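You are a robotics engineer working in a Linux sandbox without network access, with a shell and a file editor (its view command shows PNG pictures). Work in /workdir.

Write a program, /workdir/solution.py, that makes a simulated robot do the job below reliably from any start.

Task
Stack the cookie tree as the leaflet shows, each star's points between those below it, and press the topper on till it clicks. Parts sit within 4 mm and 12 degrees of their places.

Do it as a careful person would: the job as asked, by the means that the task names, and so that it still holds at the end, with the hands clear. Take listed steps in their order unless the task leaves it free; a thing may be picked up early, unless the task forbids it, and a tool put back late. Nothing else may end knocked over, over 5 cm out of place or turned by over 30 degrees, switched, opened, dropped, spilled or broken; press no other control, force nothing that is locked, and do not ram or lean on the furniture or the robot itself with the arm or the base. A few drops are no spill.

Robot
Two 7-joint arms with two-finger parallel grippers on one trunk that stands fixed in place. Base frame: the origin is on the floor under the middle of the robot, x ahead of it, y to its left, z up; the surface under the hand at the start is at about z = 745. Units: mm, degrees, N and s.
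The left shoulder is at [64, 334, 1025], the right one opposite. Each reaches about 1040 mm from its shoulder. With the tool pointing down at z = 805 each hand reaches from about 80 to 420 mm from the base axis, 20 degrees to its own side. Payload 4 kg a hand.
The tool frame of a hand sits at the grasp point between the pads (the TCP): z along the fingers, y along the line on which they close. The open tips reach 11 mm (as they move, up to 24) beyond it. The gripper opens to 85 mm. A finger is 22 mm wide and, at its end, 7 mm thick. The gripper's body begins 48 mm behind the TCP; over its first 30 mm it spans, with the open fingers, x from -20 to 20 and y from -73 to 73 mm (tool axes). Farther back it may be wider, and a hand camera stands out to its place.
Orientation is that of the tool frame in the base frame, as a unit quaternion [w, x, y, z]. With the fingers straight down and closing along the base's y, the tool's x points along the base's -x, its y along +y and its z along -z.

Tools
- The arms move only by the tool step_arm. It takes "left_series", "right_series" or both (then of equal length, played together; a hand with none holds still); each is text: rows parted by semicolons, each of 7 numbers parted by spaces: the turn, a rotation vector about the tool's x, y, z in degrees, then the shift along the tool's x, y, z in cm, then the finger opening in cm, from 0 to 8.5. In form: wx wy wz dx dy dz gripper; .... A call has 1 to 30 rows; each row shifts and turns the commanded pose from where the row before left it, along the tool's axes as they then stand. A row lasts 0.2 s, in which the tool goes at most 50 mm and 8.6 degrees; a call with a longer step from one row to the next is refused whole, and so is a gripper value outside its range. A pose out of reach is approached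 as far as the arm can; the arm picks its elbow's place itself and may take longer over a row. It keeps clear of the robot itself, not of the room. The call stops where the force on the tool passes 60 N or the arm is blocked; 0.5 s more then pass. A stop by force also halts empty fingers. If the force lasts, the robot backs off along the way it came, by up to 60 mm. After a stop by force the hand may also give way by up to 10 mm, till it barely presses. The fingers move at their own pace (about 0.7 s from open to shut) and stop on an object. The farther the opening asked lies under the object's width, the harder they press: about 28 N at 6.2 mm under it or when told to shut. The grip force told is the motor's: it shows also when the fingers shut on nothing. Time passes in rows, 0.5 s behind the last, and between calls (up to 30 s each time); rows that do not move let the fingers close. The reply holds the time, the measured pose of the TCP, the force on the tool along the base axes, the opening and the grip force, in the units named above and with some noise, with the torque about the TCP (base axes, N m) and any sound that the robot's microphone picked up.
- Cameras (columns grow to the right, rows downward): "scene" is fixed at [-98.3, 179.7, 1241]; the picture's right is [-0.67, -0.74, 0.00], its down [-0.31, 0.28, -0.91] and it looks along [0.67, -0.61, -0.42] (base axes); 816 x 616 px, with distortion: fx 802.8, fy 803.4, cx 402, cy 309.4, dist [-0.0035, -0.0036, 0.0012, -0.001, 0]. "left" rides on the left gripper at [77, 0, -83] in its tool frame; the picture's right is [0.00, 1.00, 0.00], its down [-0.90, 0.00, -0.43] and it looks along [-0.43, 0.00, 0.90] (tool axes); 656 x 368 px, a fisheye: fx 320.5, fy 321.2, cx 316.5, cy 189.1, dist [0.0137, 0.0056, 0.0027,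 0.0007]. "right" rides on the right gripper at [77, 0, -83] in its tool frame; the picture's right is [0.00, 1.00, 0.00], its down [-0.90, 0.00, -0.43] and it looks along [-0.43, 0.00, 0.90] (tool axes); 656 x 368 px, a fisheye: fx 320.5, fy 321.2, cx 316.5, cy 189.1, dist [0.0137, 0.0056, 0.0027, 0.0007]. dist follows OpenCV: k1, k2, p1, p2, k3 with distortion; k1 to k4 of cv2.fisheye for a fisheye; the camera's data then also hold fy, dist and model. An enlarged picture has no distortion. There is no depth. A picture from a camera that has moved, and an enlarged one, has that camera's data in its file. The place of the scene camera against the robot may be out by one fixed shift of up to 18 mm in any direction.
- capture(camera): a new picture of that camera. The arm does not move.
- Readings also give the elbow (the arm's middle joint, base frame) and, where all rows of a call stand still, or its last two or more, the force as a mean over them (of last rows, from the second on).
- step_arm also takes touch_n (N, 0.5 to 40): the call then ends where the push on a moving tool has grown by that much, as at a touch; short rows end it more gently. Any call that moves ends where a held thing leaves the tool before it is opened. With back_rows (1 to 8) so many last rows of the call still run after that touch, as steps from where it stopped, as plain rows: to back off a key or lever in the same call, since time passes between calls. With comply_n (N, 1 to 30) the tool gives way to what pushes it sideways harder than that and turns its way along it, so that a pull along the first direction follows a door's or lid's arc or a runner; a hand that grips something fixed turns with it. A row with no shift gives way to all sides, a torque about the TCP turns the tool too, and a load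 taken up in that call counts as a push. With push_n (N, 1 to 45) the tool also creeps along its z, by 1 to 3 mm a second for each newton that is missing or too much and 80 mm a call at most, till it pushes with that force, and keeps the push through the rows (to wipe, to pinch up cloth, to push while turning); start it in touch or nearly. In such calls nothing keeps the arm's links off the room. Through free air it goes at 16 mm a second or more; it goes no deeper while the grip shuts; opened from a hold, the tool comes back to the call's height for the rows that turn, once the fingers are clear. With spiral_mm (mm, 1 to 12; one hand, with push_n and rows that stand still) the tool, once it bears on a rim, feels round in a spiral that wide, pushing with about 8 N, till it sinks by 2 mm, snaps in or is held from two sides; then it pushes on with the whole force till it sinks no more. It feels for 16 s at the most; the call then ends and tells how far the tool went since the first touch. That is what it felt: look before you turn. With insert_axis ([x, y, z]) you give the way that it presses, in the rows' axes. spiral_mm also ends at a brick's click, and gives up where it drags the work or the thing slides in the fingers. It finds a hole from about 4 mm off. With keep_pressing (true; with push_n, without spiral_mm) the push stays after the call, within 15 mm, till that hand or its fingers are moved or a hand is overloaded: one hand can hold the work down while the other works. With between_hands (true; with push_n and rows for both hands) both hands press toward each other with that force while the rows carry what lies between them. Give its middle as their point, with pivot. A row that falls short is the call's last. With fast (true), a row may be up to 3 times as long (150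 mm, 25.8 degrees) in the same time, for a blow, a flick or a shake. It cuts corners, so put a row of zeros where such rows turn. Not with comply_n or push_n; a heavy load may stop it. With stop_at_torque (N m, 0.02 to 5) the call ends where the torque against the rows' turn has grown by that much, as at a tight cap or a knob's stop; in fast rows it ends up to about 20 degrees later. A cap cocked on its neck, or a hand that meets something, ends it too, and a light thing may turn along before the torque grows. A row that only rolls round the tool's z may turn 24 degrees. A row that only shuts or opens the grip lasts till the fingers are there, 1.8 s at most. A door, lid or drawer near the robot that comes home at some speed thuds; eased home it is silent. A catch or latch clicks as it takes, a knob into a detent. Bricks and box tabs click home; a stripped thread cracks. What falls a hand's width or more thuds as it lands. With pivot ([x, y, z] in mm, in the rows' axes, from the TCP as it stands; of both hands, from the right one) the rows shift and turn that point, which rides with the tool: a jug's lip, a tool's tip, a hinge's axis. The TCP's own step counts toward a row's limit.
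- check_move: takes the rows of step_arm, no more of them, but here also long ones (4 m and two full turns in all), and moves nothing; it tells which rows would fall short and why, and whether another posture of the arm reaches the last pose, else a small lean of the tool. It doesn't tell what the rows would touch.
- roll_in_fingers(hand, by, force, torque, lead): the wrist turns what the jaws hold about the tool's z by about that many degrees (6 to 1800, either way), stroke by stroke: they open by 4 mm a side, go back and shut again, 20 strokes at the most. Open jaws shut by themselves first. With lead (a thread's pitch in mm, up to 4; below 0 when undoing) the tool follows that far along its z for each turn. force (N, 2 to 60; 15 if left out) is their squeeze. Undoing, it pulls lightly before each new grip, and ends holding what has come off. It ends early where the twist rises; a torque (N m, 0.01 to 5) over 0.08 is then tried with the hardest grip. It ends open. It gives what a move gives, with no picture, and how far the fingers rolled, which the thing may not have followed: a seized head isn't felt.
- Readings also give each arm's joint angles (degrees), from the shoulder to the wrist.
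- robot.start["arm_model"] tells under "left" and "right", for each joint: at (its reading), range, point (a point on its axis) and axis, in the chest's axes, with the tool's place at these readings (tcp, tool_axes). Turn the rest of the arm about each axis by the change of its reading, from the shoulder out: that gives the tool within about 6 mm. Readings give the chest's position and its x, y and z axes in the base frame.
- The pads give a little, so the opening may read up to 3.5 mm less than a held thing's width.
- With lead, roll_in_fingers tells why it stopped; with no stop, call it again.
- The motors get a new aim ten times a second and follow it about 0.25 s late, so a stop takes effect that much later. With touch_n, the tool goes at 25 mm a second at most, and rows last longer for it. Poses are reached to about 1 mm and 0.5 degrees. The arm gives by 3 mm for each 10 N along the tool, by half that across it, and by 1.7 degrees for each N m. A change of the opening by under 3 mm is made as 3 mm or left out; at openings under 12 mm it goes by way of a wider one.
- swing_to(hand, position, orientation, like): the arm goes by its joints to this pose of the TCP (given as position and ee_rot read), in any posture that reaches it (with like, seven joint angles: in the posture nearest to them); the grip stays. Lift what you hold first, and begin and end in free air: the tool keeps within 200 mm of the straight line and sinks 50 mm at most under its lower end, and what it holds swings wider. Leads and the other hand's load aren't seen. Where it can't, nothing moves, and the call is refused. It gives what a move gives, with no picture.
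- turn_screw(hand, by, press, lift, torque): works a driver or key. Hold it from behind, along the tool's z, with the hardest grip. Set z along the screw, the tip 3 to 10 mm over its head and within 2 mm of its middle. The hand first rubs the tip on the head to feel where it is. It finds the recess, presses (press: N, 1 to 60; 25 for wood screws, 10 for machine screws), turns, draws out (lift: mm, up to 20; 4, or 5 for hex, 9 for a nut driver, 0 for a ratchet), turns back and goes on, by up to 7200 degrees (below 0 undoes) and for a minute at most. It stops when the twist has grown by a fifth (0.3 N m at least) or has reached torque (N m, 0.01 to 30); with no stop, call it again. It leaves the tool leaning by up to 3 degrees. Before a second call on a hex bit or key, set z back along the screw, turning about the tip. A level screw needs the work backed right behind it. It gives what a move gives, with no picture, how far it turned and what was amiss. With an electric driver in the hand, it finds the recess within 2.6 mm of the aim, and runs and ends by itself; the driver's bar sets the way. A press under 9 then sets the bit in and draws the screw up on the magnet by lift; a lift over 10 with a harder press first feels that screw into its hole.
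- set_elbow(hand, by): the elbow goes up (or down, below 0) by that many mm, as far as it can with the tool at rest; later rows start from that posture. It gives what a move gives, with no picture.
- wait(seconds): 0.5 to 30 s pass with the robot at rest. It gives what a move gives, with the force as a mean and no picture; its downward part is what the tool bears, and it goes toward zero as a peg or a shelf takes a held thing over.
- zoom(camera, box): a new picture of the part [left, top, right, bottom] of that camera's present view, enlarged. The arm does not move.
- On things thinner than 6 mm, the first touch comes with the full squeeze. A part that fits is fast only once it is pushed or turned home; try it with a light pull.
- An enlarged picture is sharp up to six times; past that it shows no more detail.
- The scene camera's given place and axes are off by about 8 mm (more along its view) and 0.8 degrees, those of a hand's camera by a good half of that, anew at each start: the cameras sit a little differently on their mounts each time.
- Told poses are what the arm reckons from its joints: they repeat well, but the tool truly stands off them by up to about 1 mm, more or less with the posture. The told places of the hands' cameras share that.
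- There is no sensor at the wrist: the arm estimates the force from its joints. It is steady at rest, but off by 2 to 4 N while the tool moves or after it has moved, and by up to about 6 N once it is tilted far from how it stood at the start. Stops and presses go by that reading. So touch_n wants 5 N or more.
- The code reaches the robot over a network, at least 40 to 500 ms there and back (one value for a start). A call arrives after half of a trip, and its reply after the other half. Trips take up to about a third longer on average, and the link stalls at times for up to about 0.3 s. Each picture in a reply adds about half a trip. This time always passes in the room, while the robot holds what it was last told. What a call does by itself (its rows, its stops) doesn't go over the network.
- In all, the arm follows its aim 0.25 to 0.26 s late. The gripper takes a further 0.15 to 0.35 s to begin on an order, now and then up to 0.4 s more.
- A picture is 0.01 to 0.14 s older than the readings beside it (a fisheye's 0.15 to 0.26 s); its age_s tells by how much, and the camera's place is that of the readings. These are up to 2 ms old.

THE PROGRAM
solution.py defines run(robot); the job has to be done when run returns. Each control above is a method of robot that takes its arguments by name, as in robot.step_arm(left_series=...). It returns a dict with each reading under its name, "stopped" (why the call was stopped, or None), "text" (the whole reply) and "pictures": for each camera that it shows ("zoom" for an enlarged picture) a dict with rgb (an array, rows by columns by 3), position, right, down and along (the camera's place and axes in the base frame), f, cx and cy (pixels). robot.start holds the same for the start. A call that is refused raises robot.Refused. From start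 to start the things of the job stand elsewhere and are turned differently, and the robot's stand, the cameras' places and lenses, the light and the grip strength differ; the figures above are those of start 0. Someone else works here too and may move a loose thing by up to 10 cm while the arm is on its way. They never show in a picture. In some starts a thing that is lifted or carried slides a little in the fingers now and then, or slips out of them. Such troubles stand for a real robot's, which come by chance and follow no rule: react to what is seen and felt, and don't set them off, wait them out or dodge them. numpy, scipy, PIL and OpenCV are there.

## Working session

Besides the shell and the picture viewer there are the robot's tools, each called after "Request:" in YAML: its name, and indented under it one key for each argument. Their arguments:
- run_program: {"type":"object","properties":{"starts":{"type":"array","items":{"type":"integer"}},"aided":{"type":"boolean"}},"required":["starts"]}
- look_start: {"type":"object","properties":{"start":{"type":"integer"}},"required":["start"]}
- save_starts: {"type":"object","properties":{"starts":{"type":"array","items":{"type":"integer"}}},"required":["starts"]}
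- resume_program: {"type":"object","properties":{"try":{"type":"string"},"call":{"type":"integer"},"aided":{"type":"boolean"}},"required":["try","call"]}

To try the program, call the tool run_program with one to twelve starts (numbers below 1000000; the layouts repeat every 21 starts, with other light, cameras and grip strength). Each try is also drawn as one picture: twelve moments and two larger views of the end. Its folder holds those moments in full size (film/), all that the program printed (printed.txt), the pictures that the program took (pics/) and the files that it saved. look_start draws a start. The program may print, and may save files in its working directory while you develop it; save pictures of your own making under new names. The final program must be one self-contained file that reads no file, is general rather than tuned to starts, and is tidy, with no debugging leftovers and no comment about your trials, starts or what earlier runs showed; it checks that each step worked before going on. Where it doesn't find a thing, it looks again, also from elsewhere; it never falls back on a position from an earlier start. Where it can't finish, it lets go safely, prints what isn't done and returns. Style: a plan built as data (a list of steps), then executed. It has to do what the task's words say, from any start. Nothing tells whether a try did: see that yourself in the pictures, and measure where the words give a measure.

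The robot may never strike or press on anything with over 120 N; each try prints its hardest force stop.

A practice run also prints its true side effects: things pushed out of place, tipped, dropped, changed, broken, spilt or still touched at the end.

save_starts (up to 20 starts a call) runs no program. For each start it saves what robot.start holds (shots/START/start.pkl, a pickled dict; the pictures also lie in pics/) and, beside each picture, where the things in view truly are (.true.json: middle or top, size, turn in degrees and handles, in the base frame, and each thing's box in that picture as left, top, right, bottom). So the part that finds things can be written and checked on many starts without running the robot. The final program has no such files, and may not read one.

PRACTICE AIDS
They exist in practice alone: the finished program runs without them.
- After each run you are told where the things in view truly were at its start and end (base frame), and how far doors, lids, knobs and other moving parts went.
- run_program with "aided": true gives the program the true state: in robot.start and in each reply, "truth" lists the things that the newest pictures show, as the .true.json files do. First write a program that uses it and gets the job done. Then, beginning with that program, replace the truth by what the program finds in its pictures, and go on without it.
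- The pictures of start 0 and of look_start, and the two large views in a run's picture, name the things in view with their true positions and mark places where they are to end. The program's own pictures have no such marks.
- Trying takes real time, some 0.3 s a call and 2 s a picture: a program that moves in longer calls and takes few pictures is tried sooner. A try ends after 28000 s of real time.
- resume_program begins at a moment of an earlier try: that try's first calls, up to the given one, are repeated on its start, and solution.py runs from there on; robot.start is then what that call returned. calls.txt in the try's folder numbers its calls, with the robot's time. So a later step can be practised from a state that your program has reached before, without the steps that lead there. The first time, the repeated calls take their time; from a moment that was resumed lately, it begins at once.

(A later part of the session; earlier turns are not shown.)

```bash
cd /workdir; cat src/g_job.py
```

```text
# ---------------------------------------------------------------- the job

PARKED = pose((350, 330, 1100), pointing(0, 0))
SURVEY = [pose(position, pointing(azimuth, tilt)) for position, azimuth, tilt in (
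    ((370, -450, 1020), 5, 0), ((370, -790, 1020), 0, 0), ((580, -760, 1040), 0, 18),
    ((610, -450, 1040), 10, 15), ((590, -110, 1040), 35, 15), ((380, -120, 1020), 50, 0))]
CALIBRATION = [(40, (0, 0, 130)), (40, (10, 55, 70)), (40, (10, -55, 70)), (40, (50, 0, 70)),
               (130, (20, 0, 80)), (220, (20, 0, 80))]
SEARCHES = [(STARS, green_spots), ([TOPPER], gold_spots), *[([kind], odd_spots) for kind in (MINT, *STARS)]]


class Job:
    def __init__(self, robot):
        self.left, self.arm = Arm(robot, 'left'), Arm(robot, 'right')
        self.camera, self.scene = Camera(self.arm), Scene()
        self.hold = self.overview = None
        self.surveys, self.tried, self.clicked = 0, [], False

    # ---- getting about

    def body(self):
        """Points of the hand and of what it holds, in the tool frame."""
        return np.vstack([hand_points(self.arm.grip), *(self.hold.solids if self.hold else [])])

    def route(self, goal):
        """The ways up, across above everything, and down to the goal; with a detour if the wrist needs one."""
        start, relief, body = self.arm.aim, self.scene.relief(15), self.body()
        near = apart(start, goal) < 130 and abs(swing_between(start, goal)) < 15
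        stride, twist = (25, 6) if self.hold else (40, 8)
        for knots in ([start, goal], [start, eased(start), eased(goal), goal]):
            height = -np.inf
            for step in [start, *through(knots, 15, 5)]:
                points = placed(step, body)
                height = max(height, step[2, 3] - relief.room(points) + 10,
                             step[2, 3] - points[:, 2].min() + (TABLE if near else SAFE_HEIGHT))
            across = through([raised(knot, height) for knot in knots], stride, twist)
            if near or max(map(strain, across)) <= max(1, strain(across[0]), strain(across[-1])):
                break
        return way(start, raised(start, height), stride=stride), across, way(across[-1], goal)

    def travel(self, goal):
        up, across, _ = self.route(goal)
        self.arm.move(*up, up[-1], *across)
        if apart(across[-1], goal) > .5 and self.arm.feel(goal, stride=20):
            raise Trouble('something was in the way of the hand')

    def can_reach(self, goal):
        return self.arm.reaches([step for leg in self.route(goal) for step in leg])

    def rise(self):
        lowest = placed(self.arm.aim, self.body())[:, 2].min()
        self.arm.follow(way(self.arm.aim, shifted(self.arm.aim, UP * max(0, SAFE_HEIGHT + 20 - lowest)), stride=12))

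    def park_left_arm(self):
        above = raised(self.left.aim, 1060)
        self.left.move(*way(self.left.aim, above), *way(above, PARKED))

    # ---- finding the things

    def survey(self):
        """Wide pictures of the whole table, each time from slightly other places; they show the fixtures."""
        offset = heading(130 * self.surveys) * min(self.surveys, 1) * 25
        self.surveys += 1
        views = []
        for hand in SURVEY:
            self.travel(shifted(hand, offset))
            views.append(self.camera.capture())
        self.find_fixtures(views)
        return views

    def find_fixtures(self, views):
        scene, stand, leaflet = self.scene, find_stand(views), find_leaflet(views)
        if scene.tip is None and min(stand.support, leaflet.support) < .25:
            raise Trouble('the stand or the leaflet was not found')
        if leaflet.support >= .25:
            scene.leaflet = leaflet.frame
        if stand.support >= .25 and not (scene.tree and apart(stand.frame, pose(scene.tip)) < 12):
            scene.move_tree(stand.frame[:3, 3])
        scene.boards = [board.frame for board in find_boards(views) if board.support > .25]

    def calibrate_camera(self):
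        """Looks at the giant star from six sides to learn how the camera sits on the hand."""
        views, giant = self.survey(), STARS[0]
        spots = green_spots(views, self.scene.solids(), giant.radius)
        if not spots:
            raise Trouble('no star was found')
        middle, close_ups = spots[0] - UP * 11, []
        self.scene.loose = [Part(giant, pose(middle))]
        for azimuth, offset in CALIBRATION:
            azimuth += bearing(middle - SHOULDER)
            hand = pose(placed(upright(middle + UP * 5, azimuth), offset), pointing(azimuth, 0))
            self.travel(shifted(hand, UP * max(0, 15 - self.scene.relief(30).room(placed(hand, self.body())))))
            close_ups.append(self.camera.zoom(middle + circle(giant.radius, 11, 12), 18))
        self.scene.loose = []
        rough = locate(giant.shape, [shifted(rest, middle) for rest in giant.rests], close_ups[:1], 25, tilt=2).frame
        correction = calibrate(giant.shape, upright([*rough[:2, 3], middle[2]], yaw_of(rough)), close_ups)
        if correction is None:
            raise Trouble('the pictures of the giant star do not agree')
        self.camera.correction, self.overview = correction, views
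        for view in views:
            view.camera = view.told @ correction
        self.find_fixtures(views)

    def vantage(self, point):
        """A pose of the hand above everything that shows the point well; after each survey another one."""
        relief, body, options = self.scene.relief(45), self.body(), []
        for azimuth, tilt in grid(range(20, 350, 25), (0, 15, 30)):
            hand = self.camera.facing(point, pointing(azimuth + bearing(point - SHOULDER), tilt), 100)
            sight = placed(hand, self.camera.eye) - point
            hand = shifted(hand, sight * max(.9, (SAFE_HEIGHT + 1 - placed(hand, body)[:, 2].min()) / sight[2]))
            eye = placed(hand, self.camera.eye)
            effort = max(strain(shifted(hand, hand[:3, 1] * side)) for side in (-35, 35))
            if effort < 1 and relief.room(placed(hand, body)) > 15:
                hidden = relief.hides(point + unit(eye - point) * 70, eye)
                novelty = np.cos(np.radians(azimuth - 110 * self.surveys)) * (self.surveys > 1)
                options.append((effort + tilt / 18 + abs(swing_between(self.arm.aim, hand)) / 150 + 5 * hidden - novelty, hand))
        return min(options, key=lambda option: option[0], default=(0, None))[1]

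    def inspect(self, ground, kinds):
        """Looks closely at a spot from two places, and gives the part that lies on it if it is of one of the kinds."""
        size = max(kind.radius for kind in kinds)
        hand, views = self.vantage(ground + UP * size / 2), []
        if hand is None:
            return None
        for place in sorted((shifted(hand, hand[:3, 1] * side) for side in (-35, 35)), key=lambda place: apart(place, self.arm.aim)):
            self.travel(place)
            views.append(self.camera.zoom(ground + lathed((size, 0), (size / 2, 1.6 * size)), 22))
        return identify(kinds, ground, views)

    def map_table(self):
        """Finds all loose parts. Those that still show where they were need no second look."""
        scene, views = self.scene, self.overview or self.survey()
        known, scene.loose, self.overview = scene.loose, [], None
        for kinds, spots_in in SEARCHES:
            if not scene.missing(kinds):
                continue
            spots, misses_left = spots_in(views, scene.solids(), max(kind.radius for kind in kinds))[:15], 4
            for part in known:
                if part.kind in scene.missing(kinds) and any(length((part.middle - spot)[:2]) < 14 for spot in spots):
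                    scene.add(part)
            for spot in spots:
                taken = any(length((part.middle - spot)[:2]) < part.kind.radius + 5 for part in scene.loose)
                if scene.missing(kinds) and misses_left and not taken:
                    part = self.inspect(np.append(spot[:2], scene.relief(1).under(spot[None])), scene.missing(kinds))
                    misses_left -= part is None
                    if part:
                        scene.add(part)

    def find_parts(self):
        for _ in range(2):
            if self.scene.missing(STACK):
                self.map_table()

    def find_again(self, level):
        """Looks for the part of this level on the dowel, where it may have slid down, and then on the table."""
        scene, kind = self.scene, STACK[level]
        seat = scene.seat(kind, 0)
        part = self.inspect(seat[:3, 3] - UP * kind.foot, [kind]) if scene.missing([kind]) else None
        if part is None or apart(part.frame, seat) > 5 or lean(part.frame) > 8:
            self.map_table()
        elif kind is MINT or self.clicked or kind in STARS and abs(wrap(yaw_of(part.frame) - scene.seat_yaws(kind)[0], 60)) < 5:
            scene.tree.append(Part(kind, scene.seat(kind, yaw_of(part.frame))))
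        else:
            scene.loose.append(part)

    def look_at(self, kind, frame, margin):
        return self.camera.zoom(Part(kind, frame).points, margin)

    def follow_up(self, kind, frame, views, reach):
        """The pose of a part that the newest of the views must show near `frame`."""
        shape = kind.seen_as(frame, *[view.eye for view in views])
        fit = refine(shape, slide(shape, frame, views[-1], reach).frame, views, [2, 2, 1.5, 2, 2, 4], reaches=FAR)
        if fit.support < (CLEAR_SIGHT if shape is kind.shape else FAIR_SIGHT):
            raise Trouble(f'the {kind.name} is not where it was')
        return settled(shape, fit, views).frame

    def find_dowel(self, hand):
        """Measures the dowel's tip from two places beside the given pose of the hand."""
        shown = min(40, DOWEL_LENGTH - self.scene.stacked_height - 4)
        views = []
        for side in (-35, 35):
            self.travel(shifted(hand, hand[:3, 1] * side))
            views.append(self.camera.zoom(self.scene.tip - np.outer([0, shown], UP), 16))
        fit = locate(Dowel(shown), [pose(self.scene.tip)], views, 14, tilt=0)
        tip = fit.frame[:3, 3]
        if fit.support < FAIR_SIGHT or abs(tip[2] - TIP_HEIGHT) > 4:
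            raise Trouble('the dowel is not where it was')
        sight = tip - (views[0].eye + views[1].eye) / 2
        self.scene.move_tree(tip + sight / sight[2] * (TIP_HEIGHT - tip[2]) / 2)

    # ---- taking a part

    def choose_grasp(self, kind):
        for part, frame, grip in grasps(self.scene, kind, self.camera.eye, self.tried)[:12]:
            self.tried.append(frame @ grip.hand)
            if self.can_reach(frame @ grip.hand):
                return part, frame, grip
        raise Trouble(f'no {kind.name} was found that the hand can take')

    def pick(self, kind):
        part, frame, grip = self.choose_grasp(kind)
        self.arm.grip = grip.width + FINGER_GAP
        hand, relief = frame @ grip.hand, self.scene.relief(15)
        self.scene.loose.remove(part)
        self.travel(max((shifted(hand, UP * 80 + hand[:3, 1] * side) for side in (-30, 30, 0)),
                        key=lambda place: min(relief.room(placed(place, self.body())), 20) - strain(place) + apart(place, hand)))
        views = [self.look_at(kind, frame, 14)]
        frame = self.follow_up(kind, frame, views, 10)
        self.arm.glide(shifted(frame @ grip.hand, UP * 80))
        if self.arm.feel(shifted(frame @ grip.hand, UP * 6), force=6):
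            raise Trouble(f'the hand met something on its way to the {kind.name}')
        views.append(self.look_at(kind, frame, 8))
        frame = self.follow_up(kind, frame, views, 4)
        self.arm.feel(frame @ grip.hand, force=6, stride=3)
        self.arm.set_grip(grip.width - grip.squeeze)
        self.hold = Hold(kind, inverse(self.arm.hand) @ frame, grip)
        self.gauge(frame)
        self.arm.glide(shifted(self.arm.aim, UP * 20), stride=7)
        self.check_hold()
        self.tried = []

    def gauge(self, frame):
        """Learns how the grip deforms the part, while it still lies where it was measured."""
        hold, view = self.hold, self.look_at(self.hold.kind, frame, 8)
        spread = [.3, 1, .3, .5, .5, 2] if lean(frame) < 1 else [.7, 1, .7, 3, 3, 3]
        fit = refine(hold.kind.seen_as(frame, view.eye), frame, [view], spread, view.hand[:3, :3], (3, *FAR), give=(3, 3, 4))
        if fit.support > FAIR_SIGHT:
            hold.frame, hold.stretch = inverse(view.hand) @ fit.frame, fit.stretch

    def lost_hold(self):
        return abs(self.arm.opening - self.hold.grip.width) > 4.5

    def check_hold(self):
        """Measures how the part sits in the fingers now, and gives its pose."""
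        hold, kind = self.hold, self.hold.kind
        if self.lost_hold():
            raise Trouble(f'the {kind.name} is not in the fingers')
        view = self.look_at(kind, self.arm.hand @ hold.frame, 12)
        expected = view.hand @ hold.frame

        def fitted(guess, spread, reaches):
            shape = kind.seen_as(guess, view.eye)
            return refine(shape, guess, [view], spread, view.hand[:3, :3], reaches, hold.stretch, (0, 0, 0))

        fit = fitted(expected, [1, 1, 1, 1, 1.5, 1], NEAR)
        if fit.support < .68:
            pads = view.hand @ pose(UP * (finger_reach(hold.grip.width) - 8))
            pivoted = [pads @ pose(axes=turn(Y * angle)) @ inverse(pads) @ expected for angle in range(-50, 51, 5)]
            slid = [slide(kind.seen_as(guess, view.eye), guess, view, 10, level=False) for guess in pivoted]
            other = best(fitted(guess.frame, [3, 2, 3, 2, 6, 2], FAR) for guess in sorted(slid, key=lambda fit: fit.support)[-5:])
            fit = other if other.support > fit.support + .15 else fit
        if fit.support < FAIR_SIGHT:
            raise Trouble(f'the {kind.name} has moved too far in the fingers')
        if apart(fit.frame, expected) > 1.2 or lean(inverse(expected) @ fit.frame) > 2:
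            hold.frame = inverse(view.hand) @ fit.frame
        return view.hand @ hold.frame

    # ---- putting it on the tree

    def over(self, seat, height):
        """The hand's pose that holds the part in line with its seat, its underside so high above the tip."""
        position = self.scene.tip + UP * (height + self.hold.kind.foot)
        return pose(position, seat[:3, :3]) @ inverse(self.hold.frame)

    def height_of(self, frame):
        return frame[2, 3] - self.hold.kind.foot - self.scene.tip[2]

    def put_on_dowel(self, lower):
        """Lines the part up over the dowel and has it lowered, afresh if it shifts or catches. Gives its seat."""
        hold = self.hold
        for _ in range(4):
            placings = Planner(self.scene).placings(hold.kind, hold.grip, hold.frame)
            seat = next((seat for _, seat in placings if self.can_reach(self.over(seat, 60))), None)
            if seat is None or hold.kind.seen_as(hold.frame, self.camera.eye) is not hold.kind.shape:
                raise Trouble(f'the {hold.kind.name} cannot go on the dowel as it is held')
            self.find_dowel(self.over(seat, 60))
            if self.line_up(seat) and lower(seat):
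                return seat
            self.rise()
            self.check_hold()
        raise Trouble(f'the {hold.kind.name} does not go down the dowel')

    def line_up(self, seat):
        """Brings the part to just above the tip, and tells whether there is still room for the hand below."""
        self.check_hold()
        self.arm.glide(self.over(seat, 18))
        self.arm.home_in(self.over(seat, 10))
        self.check_hold()
        self.arm.home_in(self.over(seat, 3))
        return Planner(self.scene).cost(seat @ inverse(self.hold.frame), self.hold.grip) < np.inf

    def thread(self, seat):
        """Lowers the part down the dowel in stages, and tells whether it got to its seat."""
        bottom = self.scene.stacked_height + .5 - DOWEL_LENGTH
        for height in [*np.linspace(-13, bottom, int((-13 - bottom) / 60) + 2), bottom]:
            self.arm.feel(self.over(seat, height), force=6, stride=4)
            now = self.check_hold()
            if self.height_of(now) < bottom + 2 and lean(now) < 8:
                return True
            if self.height_of(now) > -10 or lean(now) > 6:
                return False
        return False

    def press_home(self, seat):
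        """Presses the topper on, and tells whether it clicked or, failing that, withstands a light pull."""
        self.arm.sounds = ''
        self.arm.feel(self.over(seat, -16), force=6, stride=2)
        now = self.check_hold()
        if self.height_of(now) > -9 or lean(now) > 6:
            return False
        for force in (24, 32):
            if not self.clicked:
                self.arm.press(force)
                self.clicked = 'snap' in self.arm.sounds or 'click' in self.arm.sounds
        self.clicked = self.clicked or self.arm.feel(shifted(self.arm.aim, UP * 5), force=5, stride=1)
        return self.clicked

    def release(self):
        self.arm.set_grip(max(self.hold.grip.width, self.arm.opening) + FINGER_GAP)
        self.hold = None
        self.arm.glide(shifted(self.arm.aim, UP * 12 - self.arm.aim[:3, 2] * 25), stride=10)

    def confirm_seated(self, kind, yaw):
        seat = self.scene.seat(kind, yaw)
        view = self.look_at(kind, seat, 10)
        fit = refine(kind.shape, slide(kind.shape, seat, view, 3).frame, [view], [1, 1, 1, 1, 1, 5])
        askew = kind in STARS and abs(wrap(yaw_of(fit.frame) - yaw)) > 5
        if fit.support < FAIR_SIGHT or apart(fit.frame, seat) > 4 or lean(fit.frame) > 6 or askew:
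            raise Trouble(f'the {kind.name} is not on its seat')
        self.scene.tree.append(Part(kind, self.scene.seat(kind, yaw_of(fit.frame))))

    def stack(self, level):
        kind = STACK[level]
        if len(self.scene.tree) == level:
            self.pick(kind)
            seat = self.put_on_dowel(self.press_home if kind is TOPPER else self.thread)
            self.release()
            self.confirm_seated(kind, yaw_of(seat))

    # ---- after trouble

    def set_down(self):
        """Lays what the hand holds on a free and level patch."""
        hold, scene, options = self.hold, self.scene, []
        planner, path = Planner(scene), laying(hold)
        for spot in scene.free_spots(hold.kind.radius):
            for azimuth in range(0, 360, 30):
                hands = [upright(spot, azimuth) @ step for step in path]
                cost = planner.cost(hands[0], hold.grip) + planner.cost(hands[-1], hold.grip)
                options.append((cost + abs(length(spot - SHOULDER) - 550) / 30, hands))
        options.sort(key=lambda option: option[0])
        hands = next((hands for cost, hands in options[:12] if cost < np.inf and self.can_reach(hands[0])), None)
        if hands is None:
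            raise Trouble(f'there is no room to lay the {hold.kind.name} down')
        self.travel(shifted(hands[0], UP * 30))
        self.arm.feel(hands[0], force=6, stride=4)
        self.arm.follow([shifted(self.arm.aim, (hand - hands[0])[:3, 3]) for hand in hands], touch_n=12)
        self.release()

    def free_hand(self):
        """Brings the hand, empty and open, above everything."""
        if self.hold and (self.clicked or self.lost_hold()):
            self.release()
        self.rise()
        if self.hold:
            self.set_down()
            self.rise()
        self.arm.set_grip(WIDE_OPEN)

    def clear_hands(self):
        self.free_hand()
        self.travel(SURVEY[0])


# ---------------------------------------------------------------- the plan

Step = namedtuple('Step', 'what action arguments before_retry', defaults=[(), None])

PLAN = [
    Step('park the left arm', Job.park_left_arm),
    Step('calibrate the camera', Job.calibrate_camera),
    Step('find the parts', Job.find_parts),
    *[Step(f'put on part {level + 1}, the {kind.name}', Job.stack, (level,), Job.find_again) for level, kind in enumerate(STACK)],
    Step('clear the hands', Job.clear_hands),
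]
TRIES = 8


def carry_out(job, step, troubles):
    for attempt in range(TRIES):
        try:
            if attempt:
                job.free_hand()
                if step.before_retry:
                    step.before_retry(job, *step.arguments)
            step.action(job, *step.arguments)
            return True
        except troubles as trouble:
            print(f'{step.what}: {trouble}')
    return False


def run(robot):
    job, troubles = Job(robot), (Trouble, robot.Refused)
    for number, step in enumerate(PLAN):
        if not carry_out(job, step, troubles):
            carry_out(job, PLAN[-1], troubles)
            print('Not done:', '; '.join(step.what for step in PLAN[number:-1]))
            return
    print('The cookie tree is done.')
```

```bash
cd /workdir; ls runs/022_start77 | head -30; ls runs/022_start77/pics | wc -l; grep -n "part 13" runs/022_start77/log.txt | head; awk '/part 13/{f=1} f' runs/022_start77/log.txt | cut -c1-260 | head -80
```

```text
calls.txt
film
film.png
log.txt
o001.jpg
o002.jpg
o003.jpg
o004.jpg
o005.jpg
o006.jpg
o007.jpg
o008.jpg
o009.jpg
o010.jpg
o011.jpg
o012.jpg
o013.jpg
o014.jpg
o015.jpg
o016.jpg
o017.jpg
o018.jpg
o019.jpg
o020.jpg
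o021.jpg
o022.jpg
o023.jpg
o024.jpg
o025.jpg
o026.jpg
606
533:[ 757.0 c490] ===== put on part 13, the topper (real 1796)
[ 757.0 c490] ===== put on part 13, the topper (real 1796)
[ 757.0 c490] grasps topper 3 ('[ 407.5 -866.3  754.8] y85.3 l0.0', 'hand', '[ 407.5 -866.3  802.8] y85.3 l180.0', 'cost', 0)
[ 761.9 c492]    . step_arm 15  [378.5, -863.9, 963.4] F [-1.4, -0.2, 1.9] op 25.2 0.0 q [-47, 49, 32, 50, -24, 86, -23]  
[ 766.7 c493]    . step_arm 6 {'touch_n': 8} [377.3, -863.9, 882.1] F [-0.8, 1.0, 5.0] op 25.2 0.1 q [-46, 52, 31, 59, -25, 74, -21]  
[ 766.7 c494] follow_up [194] 0.90 [ 408.2 -863.8  753.9] y85.2 l0.0 moved [ 0.6  2.5 -0.9] | gold suga [408.0, -865.0, 781.0] y-95.0 t0
[ 768.2 c495]    . step_arm 3  [409.0, -864.0, 881.2] F [0.1, 0.2, -1.0] op 25.2 0.0 q [-45, 55, 31, 54, -25, 77, -25]  
[ 772.0 c496]    . step_arm 9 {'touch_n': 6} [407.9, -863.9, 807.6] F [0.3, 1.5, 3.0] op 25.2 0.1 q [-44, 59, 31, 59, -28, 68, -22]  
[ 772.0 c497] follow_up [194, 195] 0.87 [ 407.8 -863.9  753.9] y85.2 l0.0 moved [-0.4 -0.1 -0. ] | gold suga [408.0, -865.0, 781.0] y-95.0 t0
[ 773.6 c498]    . step_arm 3 {'touch_n': 6} [407.9, -864.0, 801.5] F [0.7, 1.5, 3.7] op 25.2 0.0 q [-44, 60, 30, 59, -28, 68, -22]  
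[ 775.5 c499]    . step_arm 1  [407.8, -864.0, 801.5] F [-0.4, 0.8, 3.6] op 10.1 35.0 q [-45, 60, 30, 59, -28, 68, -22]  
[ 775.5 c500] gauge 196 0.70 [0. 0. 0.] [-0.   0.   0.1] vs plan [-0.3 -0.1 -0.4]
[ 777.2 c501]    . step_arm 4  [407.9, -864.5, 821.7] F [0.1, -0.3, 1.7] op 10.1 34.1 q [-45, 58, 31, 58, -28, 70, -22]  
[ 777.2 c502] hold 197 [0.92] local [-0.2 -0.   0.2] tip [-241.3 -392.8 -145.2] y84.2 l0.1 | gold suga [408.0, -865.0, 801.0] y-95.0 t1
[ 783.6 c504]    . step_arm 27  [667.8, -501.1, 1025.8] F [-1.0, 0.2, 1.1] op 10.1 34.7 q [-5, 52, 42, 35, -32, 100, -120]  
[ 785.6 c506]    . step_arm 6  [629.9, -442.7, 1026.5] F [1.3, 0.1, 1.8] op 10.1 34.3 q [7, 43, 45, 54, -29, 92, -119]  
[ 785.6 c507]   locate Dowel [198, 199] [0.47] [ 642.3 -480.8  931.3] y0.1 l0.0
[ 785.6 c507] TROUBLE the dowel is not where it was pic 199 last fit (0.47, '[ 642.3 -480.8  931.3] y0.1 l0.0')
[ 786.8 c508]    . step_arm 1  [629.9, -442.6, 1026.7] F [1.3, 0.0, 2.0] op 10.1 34.0 q [7, 43, 45, 54, -29, 92, -119]  
[ 786.8 c508] SET DOWN
[ 790.5 c510]    . step_arm 10  [499.8, -520.2, 986.2] F [2.7, 2.5, 0.9] op 10.1 34.8 q [6, 31, 48, 86, -24, 74, -105]  
[ 797.9 c511]    . step_arm 10 {'touch_n': 8} [500.0, -520.8, 821.8] F [0.9, -1.2, 3.0] op 10.1 34.5 q [1, 43, 40, 99, -35, 51, -96]  
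[ 800.4 c512]    . step_arm 9 {'touch_n': 6} [500.5, -520.7, 792.4] F [0.8, 1.8, 1.6] op 10.1 34.6 q [0, 46, 38, 100, -37, 48, -94]  
[ 804.0 c513]    . step_arm 15 {'touch_n': 12} [500.6, -520.7, 792.6] F [1.1, 1.9, 1.6] op 10.1 34.5 q [0, 46, 38, 100, -37, 48, -94]  
[ 805.2 c514]    . step_arm 1  [500.6, -520.7, 792.7] F [1.1, 1.8, 1.8] op 25.2 0.1 q [0, 46, 38, 100, -37, 48, -94]  
[ 806.8 c515]    . step_arm 5  [499.8, -520.5, 829.7] F [-1.3, -0.4, 0.5] op 25.2 0.0 q [2, 42, 41, 98, -34, 52, -97]  
[ 810.0 c516]    . step_arm 13  [500.3, -520.0, 983.2] F [-0.3, -1.4, -1.1] op 25.2 0.1 q [6, 31, 48, 86, -24, 74, -105]  
[ 811.7 c517]    . step_arm 1  [500.1, -520.1, 982.8] F [-0.1, -1.6, -1.2] op 85.1 0.1 q [6, 31, 48, 86, -24, 73, -105]  
[ 816.9 c518]    . step_arm 23  [649.3, -503.2, 1008.0] F [0.5, 1.4, 1.5] op 85.1 0.1 q [-12, 45, 11, 46, -8, 90, 22]  
[ 818.7 c520]    . step_arm 5  [647.0, -432.7, 1008.1] F [0.1, -0.7, 1.7] op 85.1 0.0 q [-6, 42, 11, 52, -7, 86, 16]  
[ 818.7 c521]   locate Shape [200, 201] [0.26, 0.3, 0.25, 0.24] [ 647.3 -472.2  886. ] y-191.3 l1.1
[ 818.7 c521]   locate Shape [200, 201] [0.25, 0.31, 0.23, 0.21] [ 645.1 -477.2  913.7] y-35.2 l96.4
[ 818.7 c521] inspect [ 648.8 -471.3  903.9] None None
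[ 826.6 c522]    . step_arm 26  [366.1, -474.5, 1020.3] F [1.4, 0.9, 3.6] op 85.1 0.0 q [22, 8, 55, 106, -7, 69, -141]  
[ 829.8 c524]    . step_arm 12  [365.4, -814.5, 1019.8] F [0.3, 2.7, 3.5] op 85.1 0.1 q [-37, 43, 49, 58, -31, 91, -103]  
[ 832.4 c526]    . step_arm 9  [576.3, -783.8, 1040.1] F [0.4, 1.7, -0.2] op 85.1 0.0 q [-34, 50, 44, 40, -47, 89, -120]  
[ 835.4 c528]    . step_arm 11  [605.7, -474.7, 1039.9] F [0.3, 0.2, 1.1] op 85.1 0.0 q [9, 31, 48, 76, -34, 73, -130]  
[ 838.6 c530]    . step_arm 12  [585.7, -134.4, 1039.1] F [0.5, 2.6, -0.3] op 85.1 0.2 q [42, 28, 40, 79, -26, 67, -145]  
[ 841.2 c532]    . step_arm 9  [375.7, -145.3, 1019.7] F [0.2, -1.1, 2.7] op 85.1 0.0 q [61, 10, 37, 102, -7, 70, -152]  
[ 841.2 c533] stand 0.25 [ 646.2 -475.4  919.2] y0.0 l0.0
[ 841.2 c533] leaflet 0.66 [ 782.7 -562.4  747.4] y1.1 l28.3
[ 841.2 c533] boards [(0.51, '[ 512.8 -760.3  749.7] y85.2 l0.0'), (0.55, '[ 624.  -226.3  749.8] y88.1 l0.0')]
[ 848.5 c534]    . step_arm 13  [445.0, -516.0, 950.8] F [0.6, 0.9, 2.4] op 85.1 0.0 q [10, 27, 52, 100, -23, 64, -110]  
[ 850.3 c536]    . step_arm 5  [470.2, -581.0, 950.9] F [0.5, 0.7, 1.1] op 85.1 0.0 q [-1, 34, 49, 89, -26, 70, -103]  
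[ 850.3 c537]   locate Shape [208, 209] [0.44, 0.83, 0.8, 0.51] [ 501.4 -520.1  743.6] y29.6 l0.6
[ 850.3 c537] inspect [ 501.6 -526.9  745. ] ('topper', '[ 501.4 -520.   743.3] y30.2 l0.0') | gold suga [500.0, -521.0, 771.0] y-150.0 t0
[ 850.3 c537] grasps topper 3 ('[ 501.4 -520.   745. ] y30.2 l0.0', 'hand', '[ 501.4 -520.   793. ] y30.2 l180.0', 'cost', 0)
[ 854.1 c539]    . step_arm 6  [486.7, -493.6, 873.1] F [1.4, 1.0, 2.0] op 25.2 0.1 q [8, 36, 44, 100, -30, 56, -102]  
[ 854.1 c540] follow_up [210] 0.83 [ 500.7 -520.6  743.4] y30.2 l0.0 moved [-0.6 -0.6 -1.6] | gold suga [500.0, -521.0, 771.0] y-150.0 t0
[ 855.6 c541]    . step_arm 3  [501.3, -520.4, 871.6] F [0.8, 0.5, 1.2] op 25.2 0.1 q [4, 39, 43, 96, -30, 58, -100]  
[ 859.4 c542]    . step_arm 9 {'touch_n': 6} [501.2, -520.5, 797.2] F [-0.3, -0.4, 2.4] op 25.2 0.0 q [1, 45, 38, 99, -36, 48, -95]  
[ 859.4 c543] follow_up [210, 211] 0.82 [ 500.2 -520.4  743.7] y30.0 l0.0 moved [-0.5  0.1  0.3] | gold suga [500.0, -521.0, 771.0] y-150.0 t0
[ 860.9 c544]    . step_arm 3 {'touch_n': 6} [500.9, -520.4, 791.5] F [0.0, 0.6, 2.2] op 25.2 0.0 q [0, 46, 38, 100, -37, 48, -95]  
[ 862.9 c545]    . step_arm 1  [500.7, -520.5, 791.7] F [0.2, 0.3, 1.9] op 10.1 34.5 q [0, 46, 38, 100, -37, 48, -95]  
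[ 862.9 c546] gauge 212 0.87 [0. 0. 0.] [ 0.1 -0.4  0. ] vs plan [-0.   0.3  0. ]
[ 864.7 c547]    . step_arm 4  [500.8, -520.8, 812.0] F [1.1, -0.8, 0.1] op 10.1 34.7 q [1, 44, 40, 99, -35, 50, -97]  
[ 864.7 c548] hold 213 [0.91] local [ 0.5 -0.1 -0.2] tip [-148.7  -49.6 -155.4] y29.0 l0.4 | gold suga [500.0, -521.0, 791.0] y-150.0 t0
[ 869.1 c550]    . step_arm 17  [667.4, -500.9, 1027.0] F [1.2, 0.6, 0.7] op 10.1 34.5 q [-5, 52, 42, 34, -32, 101, -120]  
[ 871.1 c552]    . step_arm 6  [629.8, -442.2, 1027.6] F [0.4, 0.4, 0.8] op 10.1 34.8 q [7, 43, 45, 54, -29, 92, -120]  
[ 871.1 c553]   locate Dowel [214, 215] [0.47] [ 641.9 -480.7  933. ] y-0.2 l0.0
[ 871.1 c553] TROUBLE the dowel is not where it was pic 215 last fit (0.47, '[ 641.9 -480.7  933. ] y-0.2 l0.0')
[ 872.2 c554]    . step_arm 1  [629.9, -442.2, 1027.6] F [0.4, 0.4, 0.8] op 10.1 34.8 q [7, 43, 45, 54, -29, 92, -120]  
[ 872.2 c554] SET DOWN
[ 876.0 c556]    . step_arm 10  [499.4, -519.8, 986.5] F [0.9, 1.2, 2.2] op 10.1 34.4 q [6, 31, 48, 85, -24, 74, -106]  
[ 883.4 c557]    . step_arm 10 {'touch_n': 8} [499.8, -520.2, 821.5] F [2.5, 2.4, 3.5] op 10.1 34.6 q [2, 43, 40, 99, -34, 52, -97]  
[ 885.9 c558]    . step_arm 9 {'touch_n': 6} [499.5, -519.9, 792.9] F [-0.4, 1.6, 3.5] op 10.1 34.7 q [0, 46, 38, 100, -37, 48, -95]  
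[ 889.5 c559]    . step_arm 15 {'touch_n': 12} [499.7, -519.9, 793.1] F [-0.3, 1.6, 3.6] op 10.1 34.5 q [0, 46, 38, 100, -37, 48, -95]  
[ 890.7 c560]    . step_arm 1  [500.1, -520.2, 792.8] F [-0.1, 1.3, 2.6] op 25.2 0.1 q [0, 46, 38, 100, -37, 48, -95]  
[ 892.3 c561]    . step_arm 5  [499.5, -520.1, 829.2] F [1.8, 1.3, 0.0] op 25.2 0.1 q [2, 42, 41, 98, -34, 52, -97]  
[ 895.5 c562]    . step_arm 13  [499.4, -520.0, 982.9] F [1.8, 1.3, 0.4] op 25.2 0.0 q [6, 31, 48, 86, -23, 74, -106]  
[ 897.2 c563]    . step_arm 1  [499.5, -520.0, 982.7] F [1.4, 1.5, 0.4] op 85.1 0.1 q [6, 31, 48, 86, -23, 74, -106]  
[ 899.3 c564]    . step_arm 7  [654.1, -509.5, 1007.5] F [-0.9, 1.6, 0.6] op 85.1 0.1 q [-2, 50, 48, 44, -35, 96, -141]  
[ 901.1 c566]    . step_arm 5  [645.8, -439.4, 1008.5] F [-0.1, 1.0, 1.6] op 85.1 0.0 q [9, 47, 50, 53, -34, 92, -144]  
[ 901.1 c567]   locate Shape [216, 217] [0.29, 0.31, 0.26, 0.27] [ 647.1 -471.5  890.4] y46.5 l3.4
[ 901.1 c567]   locate Shape [216, 217] [0.27, 0.17, 0.26, 0.24] [ 647.1 -461.3  896.7] y-201.4 l94.4
[ 901.1 c567] inspect [ 648.8 -471.3  903.9] None None
[ 905.6 c568]    . step_arm 10  [391.1, -437.8, 1020.4] F [0.7, 1.1, 2.4] op 85.1 0.1 q [34, 11, 63, 105, -10, 70, -143]  
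[ 908.9 c570]    . step_arm 12  [391.6, -777.4, 1020.0] F [0.0, 0.9, 1.6] op 85.1 0.0 q [-29, 42, 54, 63, -32, 90, -105]  
[ 911.7 c572]    . step_arm 9  [602.1, -747.3, 1040.7] F [0.8, 2.6, -1.7] op 85.1 0.0 q [-28, 48, 47, 44, -48, 87, -122]  
[ 914.9 c574]    . step_arm 11  [631.5, -437.3, 1040.7] F [1.3, 1.4, 0.8] op 85.1 0.1 q [14, 34, 51, 74, -36, 74, -134]  
[ 918.0 c576]    . step_arm 12  [612.0, -97.6, 1039.7] F [1.5, 0.2, 1.0] op 85.1 0.1 q [45, 34, 45, 70, -32, 72, -146]  
```

```bash
cd /workdir; tail -60 runs/022_start77/log.txt | cut -c1-300; cat runs/022_start77/printed.txt | tail -30
```

```text
[1228.2 c748]    . step_arm 5  [499.0, -520.3, 829.0] F [-1.8, 0.2, -1.0] op 25.2 0.0 q [2, 42, 40, 99, -34, 52, -97]  
[1231.5 c749]    . step_arm 13  [498.9, -520.3, 982.8] F [1.0, 0.3, -0.4] op 25.2 0.1 q [6, 30, 47, 86, -23, 73, -106]  
[1233.1 c750]    . step_arm 1  [499.0, -520.2, 982.9] F [1.1, 0.2, -0.2] op 85.1 0.1 q [6, 30, 47, 86, -23, 73, -106]  
[1235.1 c751]    . step_arm 7  [632.4, -443.1, 1007.4] F [0.6, -0.2, 1.8] op 85.1 0.1 q [7, 44, 45, 56, -29, 90, -120]  
[1236.9 c753]    . step_arm 5  [669.6, -503.7, 1008.0] F [1.6, 1.5, 2.8] op 85.1 0.1 q [-4, 52, 42, 38, -33, 98, -119]  
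[1236.9 c754]   locate Shape [280, 281] [0.21, 0.28, 0.3, 0.27] [ 648.  -471.3  888.2] y42.1 l1.4
[1236.9 c754]   locate Shape [280, 281] [0.26, 0.21, 0.29, 0.2] [ 626.2 -514.8  905.4] y56.3 l92.9
[1236.9 c754] inspect [ 648.8 -471.3  903.9] None None
[1242.5 c755]    . step_arm 12  [344.9, -454.8, 1019.5] F [-0.9, -1.3, 2.4] op 85.1 0.0 q [35, 2, 62, 111, -2, 68, -147]  
[1245.8 c757]    . step_arm 12  [345.5, -795.4, 1020.7] F [0.9, 2.2, 1.0] op 85.1 0.1 q [-33, 41, 55, 65, -32, 89, -99]  
[1249.2 c759]    . step_arm 9  [554.7, -765.4, 1039.5] F [1.7, 1.6, 2.2] op 85.1 0.0 q [-29, 46, 49, 51, -49, 86, -115]  
[1252.9 c761]    . step_arm 11  [585.2, -454.6, 1039.7] F [-0.4, 0.5, 0.4] op 85.1 0.0 q [16, 28, 53, 82, -35, 71, -129]  
[1256.1 c763]    . step_arm 12  [565.6, -113.6, 1038.7] F [-0.1, -0.9, 2.6] op 85.1 0.0 q [50, 28, 47, 81, -29, 68, -146]  
[1258.7 c765]    . step_arm 9  [355.5, -125.0, 1019.7] F [-0.6, -1.5, 1.5] op 85.1 0.1 q [73, 10, 45, 103, -8, 70, -155]  
[1258.7 c766] stand 0.18 [ 827.3 -622.7  919. ] y0.0 l0.0
[1258.7 c766] leaflet 0.60 [ 782.6 -562.2  747.4] y1.2 l28.2
[1258.7 c766] boards [(0.63, '[ 512.9 -760.1  749.8] y85.1 l0.0'), (0.56, '[ 623.6 -226.5  749.8] y88.2 l0.0')]
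[1266.9 c767]    . step_arm 15  [553.0, -542.2, 949.9] F [1.7, 2.2, 1.9] op 85.1 0.1 q [-22, 35, 3, 75, -2, 70, -33]  
[1268.8 c769]    . step_arm 5  [493.5, -578.7, 951.0] F [2.5, -0.2, 1.0] op 85.1 0.0 q [-28, 30, 3, 84, -2, 66, -26]  
[1268.8 c770]   locate Shape [288, 289] [0.33, 0.72, 0.74, 0.6] [ 498.7 -519.2  744.2] y29.7 l0.4
[1268.8 c770] inspect [ 494.9 -520.7  745. ] ('topper', '[ 498.5 -519.   743.3] y29.9 l0.0') | gold suga [500.0, -521.0, 771.0] y-150.0 t0
[1268.8 c770] grasps topper 3 ('[ 498.5 -519.   745. ] y29.9 l0.0', 'hand', '[ 498.5 -519.   793. ] y29.9 l180.0', 'cost', 0)
[1273.8 c772]    . step_arm 15  [513.0, -544.9, 962.3] F [-1.2, -0.9, 1.0] op 25.2 0.0 q [-10, 31, 24, 83, -13, 69, -114]  
[1278.2 c773]    . step_arm 6 {'touch_n': 8} [513.6, -545.5, 872.5] F [-0.6, -0.7, 1.7] op 25.2 0.0 q [-11, 37, 23, 91, -16, 56, -111]  
[1278.2 c774] follow_up [290] 0.84 [ 499.6 -520.3  743.5] y30.5 l0.0 moved [ 1.1 -1.3 -1.5] | gold suga [500.0, -521.0, 771.0] y-150.0 t0
[1279.8 c775]    . step_arm 3  [499.5, -520.0, 871.0] F [-0.6, -1.7, 3.4] op 25.2 0.1 q [-8, 34, 23, 96, -16, 53, -112]  
[1283.6 c776]    . step_arm 9 {'touch_n': 6} [499.1, -520.4, 797.2] F [0.7, -1.6, 3.8] op 25.2 0.0 q [-10, 41, 20, 100, -20, 43, -109]  
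[1283.6 c777] follow_up [290, 291] 0.81 [ 499.5 -520.3  743.7] y30.0 l0.0 moved [-0.1  0.   0.2] | gold suga [500.0, -521.0, 771.0] y-150.0 t0
[1285.4 c778]    . step_arm 3 {'touch_n': 6} [499.3, -520.5, 791.9] F [1.3, 0.8, 4.1] op 25.2 0.0 q [-11, 42, 20, 99, -20, 42, -108]  
[1287.1 c779]    . step_arm 1  [499.3, -520.5, 791.9] F [1.2, 0.7, 3.9] op 10.1 34.8 q [-11, 42, 20, 99, -20, 42, -108]  
[1287.1 c780] gauge 292 0.90 [0. 0. 0.] [-0.2 -0.1 -0.1] vs plan [-0.6  0.   0.2]
[1288.8 c781]    . step_arm 4  [498.7, -520.5, 811.8] F [-1.4, 0.9, -0.5] op 10.1 34.3 q [-10, 40, 21, 99, -20, 45, -109]  
[1288.8 c782] hold 293 [0.91] local [ 0.6 -0.  -0.3] tip [-149.8  -48.9 -155.7] y29.6 l0.4 | gold suga [499.0, -521.0, 791.0] y-150.0 t0
[1293.3 c784]    . step_arm 17  [667.9, -501.7, 1026.6] F [-0.9, 0.6, -0.3] op 10.1 34.6 q [-10, 50, 23, 33, -18, 99, -125]  
[1295.3 c786]    . step_arm 6  [630.0, -442.6, 1027.1] F [0.7, -0.8, 2.0] op 10.1 34.4 q [-2, 41, 24, 52, -16, 90, -128]  
[1295.3 c787]   locate Dowel [294, 295] [0.8] [ 648.6 -471.9  918.5] y-0.4 l0.0
[1295.3 c787] dowel 0.80 z918.5 [ 648.5 -471.9  918.7] hand [ 648.6 -472.1 1027.3] y32.3 l179.3 | marble co [649.0, -472.0, 832.0] y-174.0 t0
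[1295.3 c788] hold 296 [0.87] local [ 0.5  0.1 -0.3] tip [-19.1  29.8  60.4] y31.4 l0.3 | gold suga [630.0, -443.0, 1006.0] y-148.0 t0
[1297.3 c789]    . step_arm 4  [648.8, -472.7, 984.2] F [-1.8, -0.1, 2.2] op 10.1 34.4 q [-5, 46, 23, 51, -17, 87, -125]  
[1298.5 c790]    . step_arm 3  [648.3, -472.4, 976.3] F [-0.1, 1.1, 1.8] op 10.1 34.7 q [-4, 46, 23, 53, -17, 85, -125]  
[1298.5 c790]   home_in [-0.1  0.2 -0.7]
[1298.5 c791] hold 297 [0.9] local [ 0.4 -0.  -0.1] tip [-0.7 -0.1  9.9] y31.4 l0.3 | gold suga [648.0, -473.0, 956.0] y-148.0 t0
[1300.0 c792]    . step_arm 3  [648.1, -473.1, 970.0] F [0.7, 0.6, 2.9] op 10.1 34.8 q [-5, 45, 23, 54, -17, 84, -124]  
[1300.0 c792]   home_in [-0.2 -0.1  0.2]
[1302.8 c793]    . step_arm 11 {'touch_n': 6} [648.7, -472.3, 954.4] F [0.6, 0.1, 7.3] op 10.1 34.3 q [-4, 46, 23, 56, -17, 81, -124]  
[1302.8 c794] hold 298 [0.93] local [ 0.3  0.  -0. ] tip [  0.2   0.2 -12.4] y31.4 l0.1 | ring mint [649.0, -472.0, 898.0] y104.0 t180
[1304.9 c795]    . step_arm 6 {'push_n': 24} [648.9, -472.0, 953.5] F [-4.7, 1.5, 24.1] op 10.1 34.8 q [-4, 46, 23, 56, -17, 81, -124] snap 
[1306.5 c796]    . step_arm 1  [649.8, -472.4, 952.6] F [-0.3, -1.0, 2.6] op 25.2 0.2 q [-4, 46, 23, 56, -17, 81, -124]  
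[1308.1 c797]    . step_arm 5  [647.6, -473.1, 975.4] F [2.1, -0.2, -0.4] op 25.2 0.0 q [-4, 46, 24, 53, -17, 85, -125]  
[1308.1 c797] TROUBLE the arm fell short pic 298 last fit (0.93, '[ 648.9 -471.5  906.3] y31.4 l0.1')
[1309.1 c798]    . step_arm 1  [647.9, -473.1, 982.7] F [-0.8, 0.7, 0.1] op 25.2 0.0 q [-5, 46, 24, 52, -17, 86, -125]  
[1310.5 c799]    . step_arm 1  [647.9, -472.9, 982.8] F [-0.9, 0.4, 0.0] op 84.8 0.0 q [-4, 46, 24, 52, -17, 86, -125]  
[1315.0 c800]    . step_arm 19  [635.7, -501.0, 1008.6] F [-0.5, 2.0, 1.2] op 84.8 0.0 q [-17, 43, -2, 50, 1, 87, -7]  
[1316.8 c802]    . step_arm 5  [663.2, -435.8, 1008.1] F [0.1, -0.2, 1.4] op 84.8 0.1 q [-10, 45, -1, 46, 1, 89, -14]  
[1316.8 c803]   locate Shape [299, 300] [0.26, 0.76, 0.77, 0.77] [ 648.  -472.1  906.2] y30.6 l1.0
[1316.8 c803] inspect [ 648.5 -471.9  903.5] ('topper', '[ 648.1 -472.3  905.9] y32.0 l0.0') | ring mint [649.0, -472.0, 898.0] y104.0 t180
[1316.8 c803] ===== clear the hands (real 2752)
[1318.9 c804]    . step_arm 1  [663.1, -436.2, 1008.3] F [0.0, -0.2, 1.5] op 84.8 0.1 q [-11, 45, -1, 46, 1, 89, -14]  
[1319.7 c805]    . step_arm 1  [663.1, -436.1, 1008.3] F [0.0, -0.2, 1.6] op 84.8 0.1 q [-11, 45, -1, 46, 1, 89, -14]  
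[1324.7 c806]    . step_arm 22  [370.4, -450.8, 1019.9] F [2.0, 0.2, -0.6] op 84.8 0.1 q [6, 5, 30, 107, -3, 68, -150]  
put on part 12, the mint: the mint cannot go on the dowel as it is held
put on part 13, the topper: the dowel is not where it was
put on part 13, the topper: the dowel is not where it was
put on part 13, the topper: the dowel is not where it was
put on part 13, the topper: the dowel is not where it was
put on part 13, the topper: the dowel is not where it was
put on part 13, the topper: the dowel is not where it was
put on part 13, the topper: the arm fell short
The cookie tree is done.
```

```bash
cd /workdir; python3 -c "
import cv2,numpy as np
ims=[cv2.resize(cv2.imread(f'runs/022_start77/o{i}.jpg'),(500,500)) for i in (198,199,214,294,295,298)]
cv2.imwrite('/tmp/a.png',np.vstack([np.hstack(ims[:3]),np.hstack(ims[3:])]))"
```

```text
(no output)
```

View /tmp/a.png

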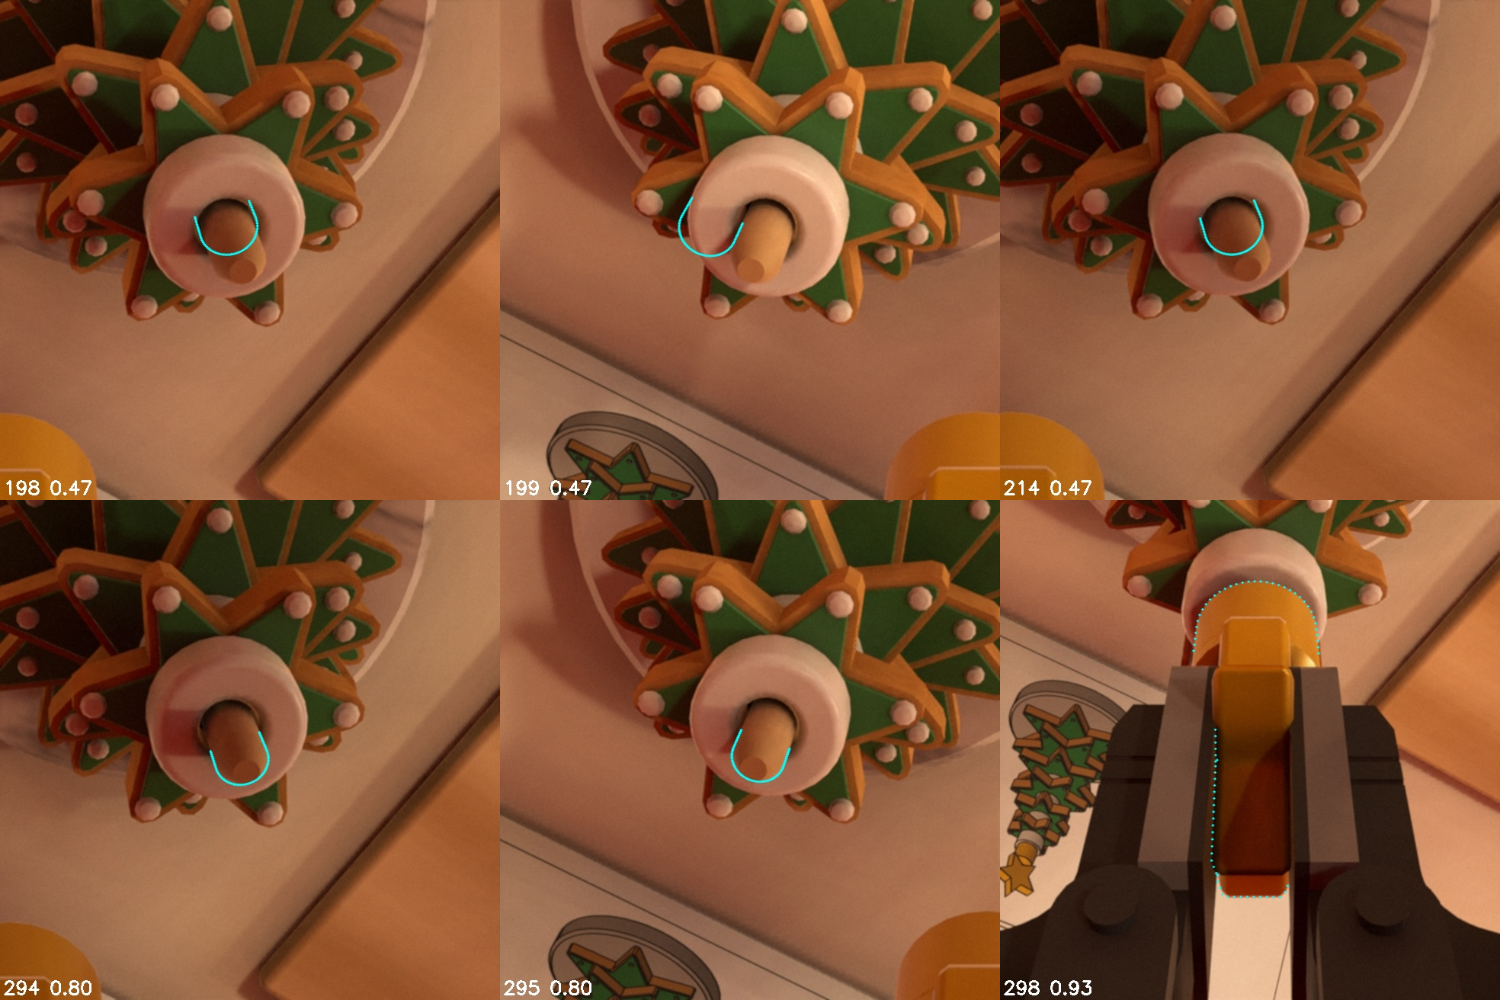

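```bash
cd /workdir; sed -n 792,801p runs/022_start77/calls.txt | cut -c1-600; nproc; free -g; cat dev/lib2.py; grep -n -B3 -A8 "push_n" runs/0*/log.txt | grep -v 022_ | cut -c1-220 | head -60
```

```text
792 1300.0 s step_arm
793 1302.8 s step_arm
794 1302.9 s zoom
795 1304.9 s step_arm
796 1306.5 s step_arm
797 1308.1 s step_arm
798 1309.1 s step_arm
799 1310.5 s step_arm
800 1315.0 s step_arm
801 1315.1 s zoom
2
               total        used        free      shared  buff/cache   available
Mem:               3           0           3           0           0           3
Swap:              0           0           0
exec(open('/workdir/dev/lib.py').read())
class Run:
    def __init__(s,d):
        s.d=d; s.rec={r[0]:r for r in pickle.load(open(d+'/views.pkl','rb'))}; s.files=[f for f in sorted(glob.glob(d+'/pics/*.png')) if '/000_' not in f]
        s.log=open(d+'/log.txt').read().splitlines()
    def view(s,i):
        _,hand,C,op,T=s.rec[i]; c=loadpic(s.files[i-1]); v=View(c,told(c),C,hand,op); v.index=i; v.truth=T; return v
```

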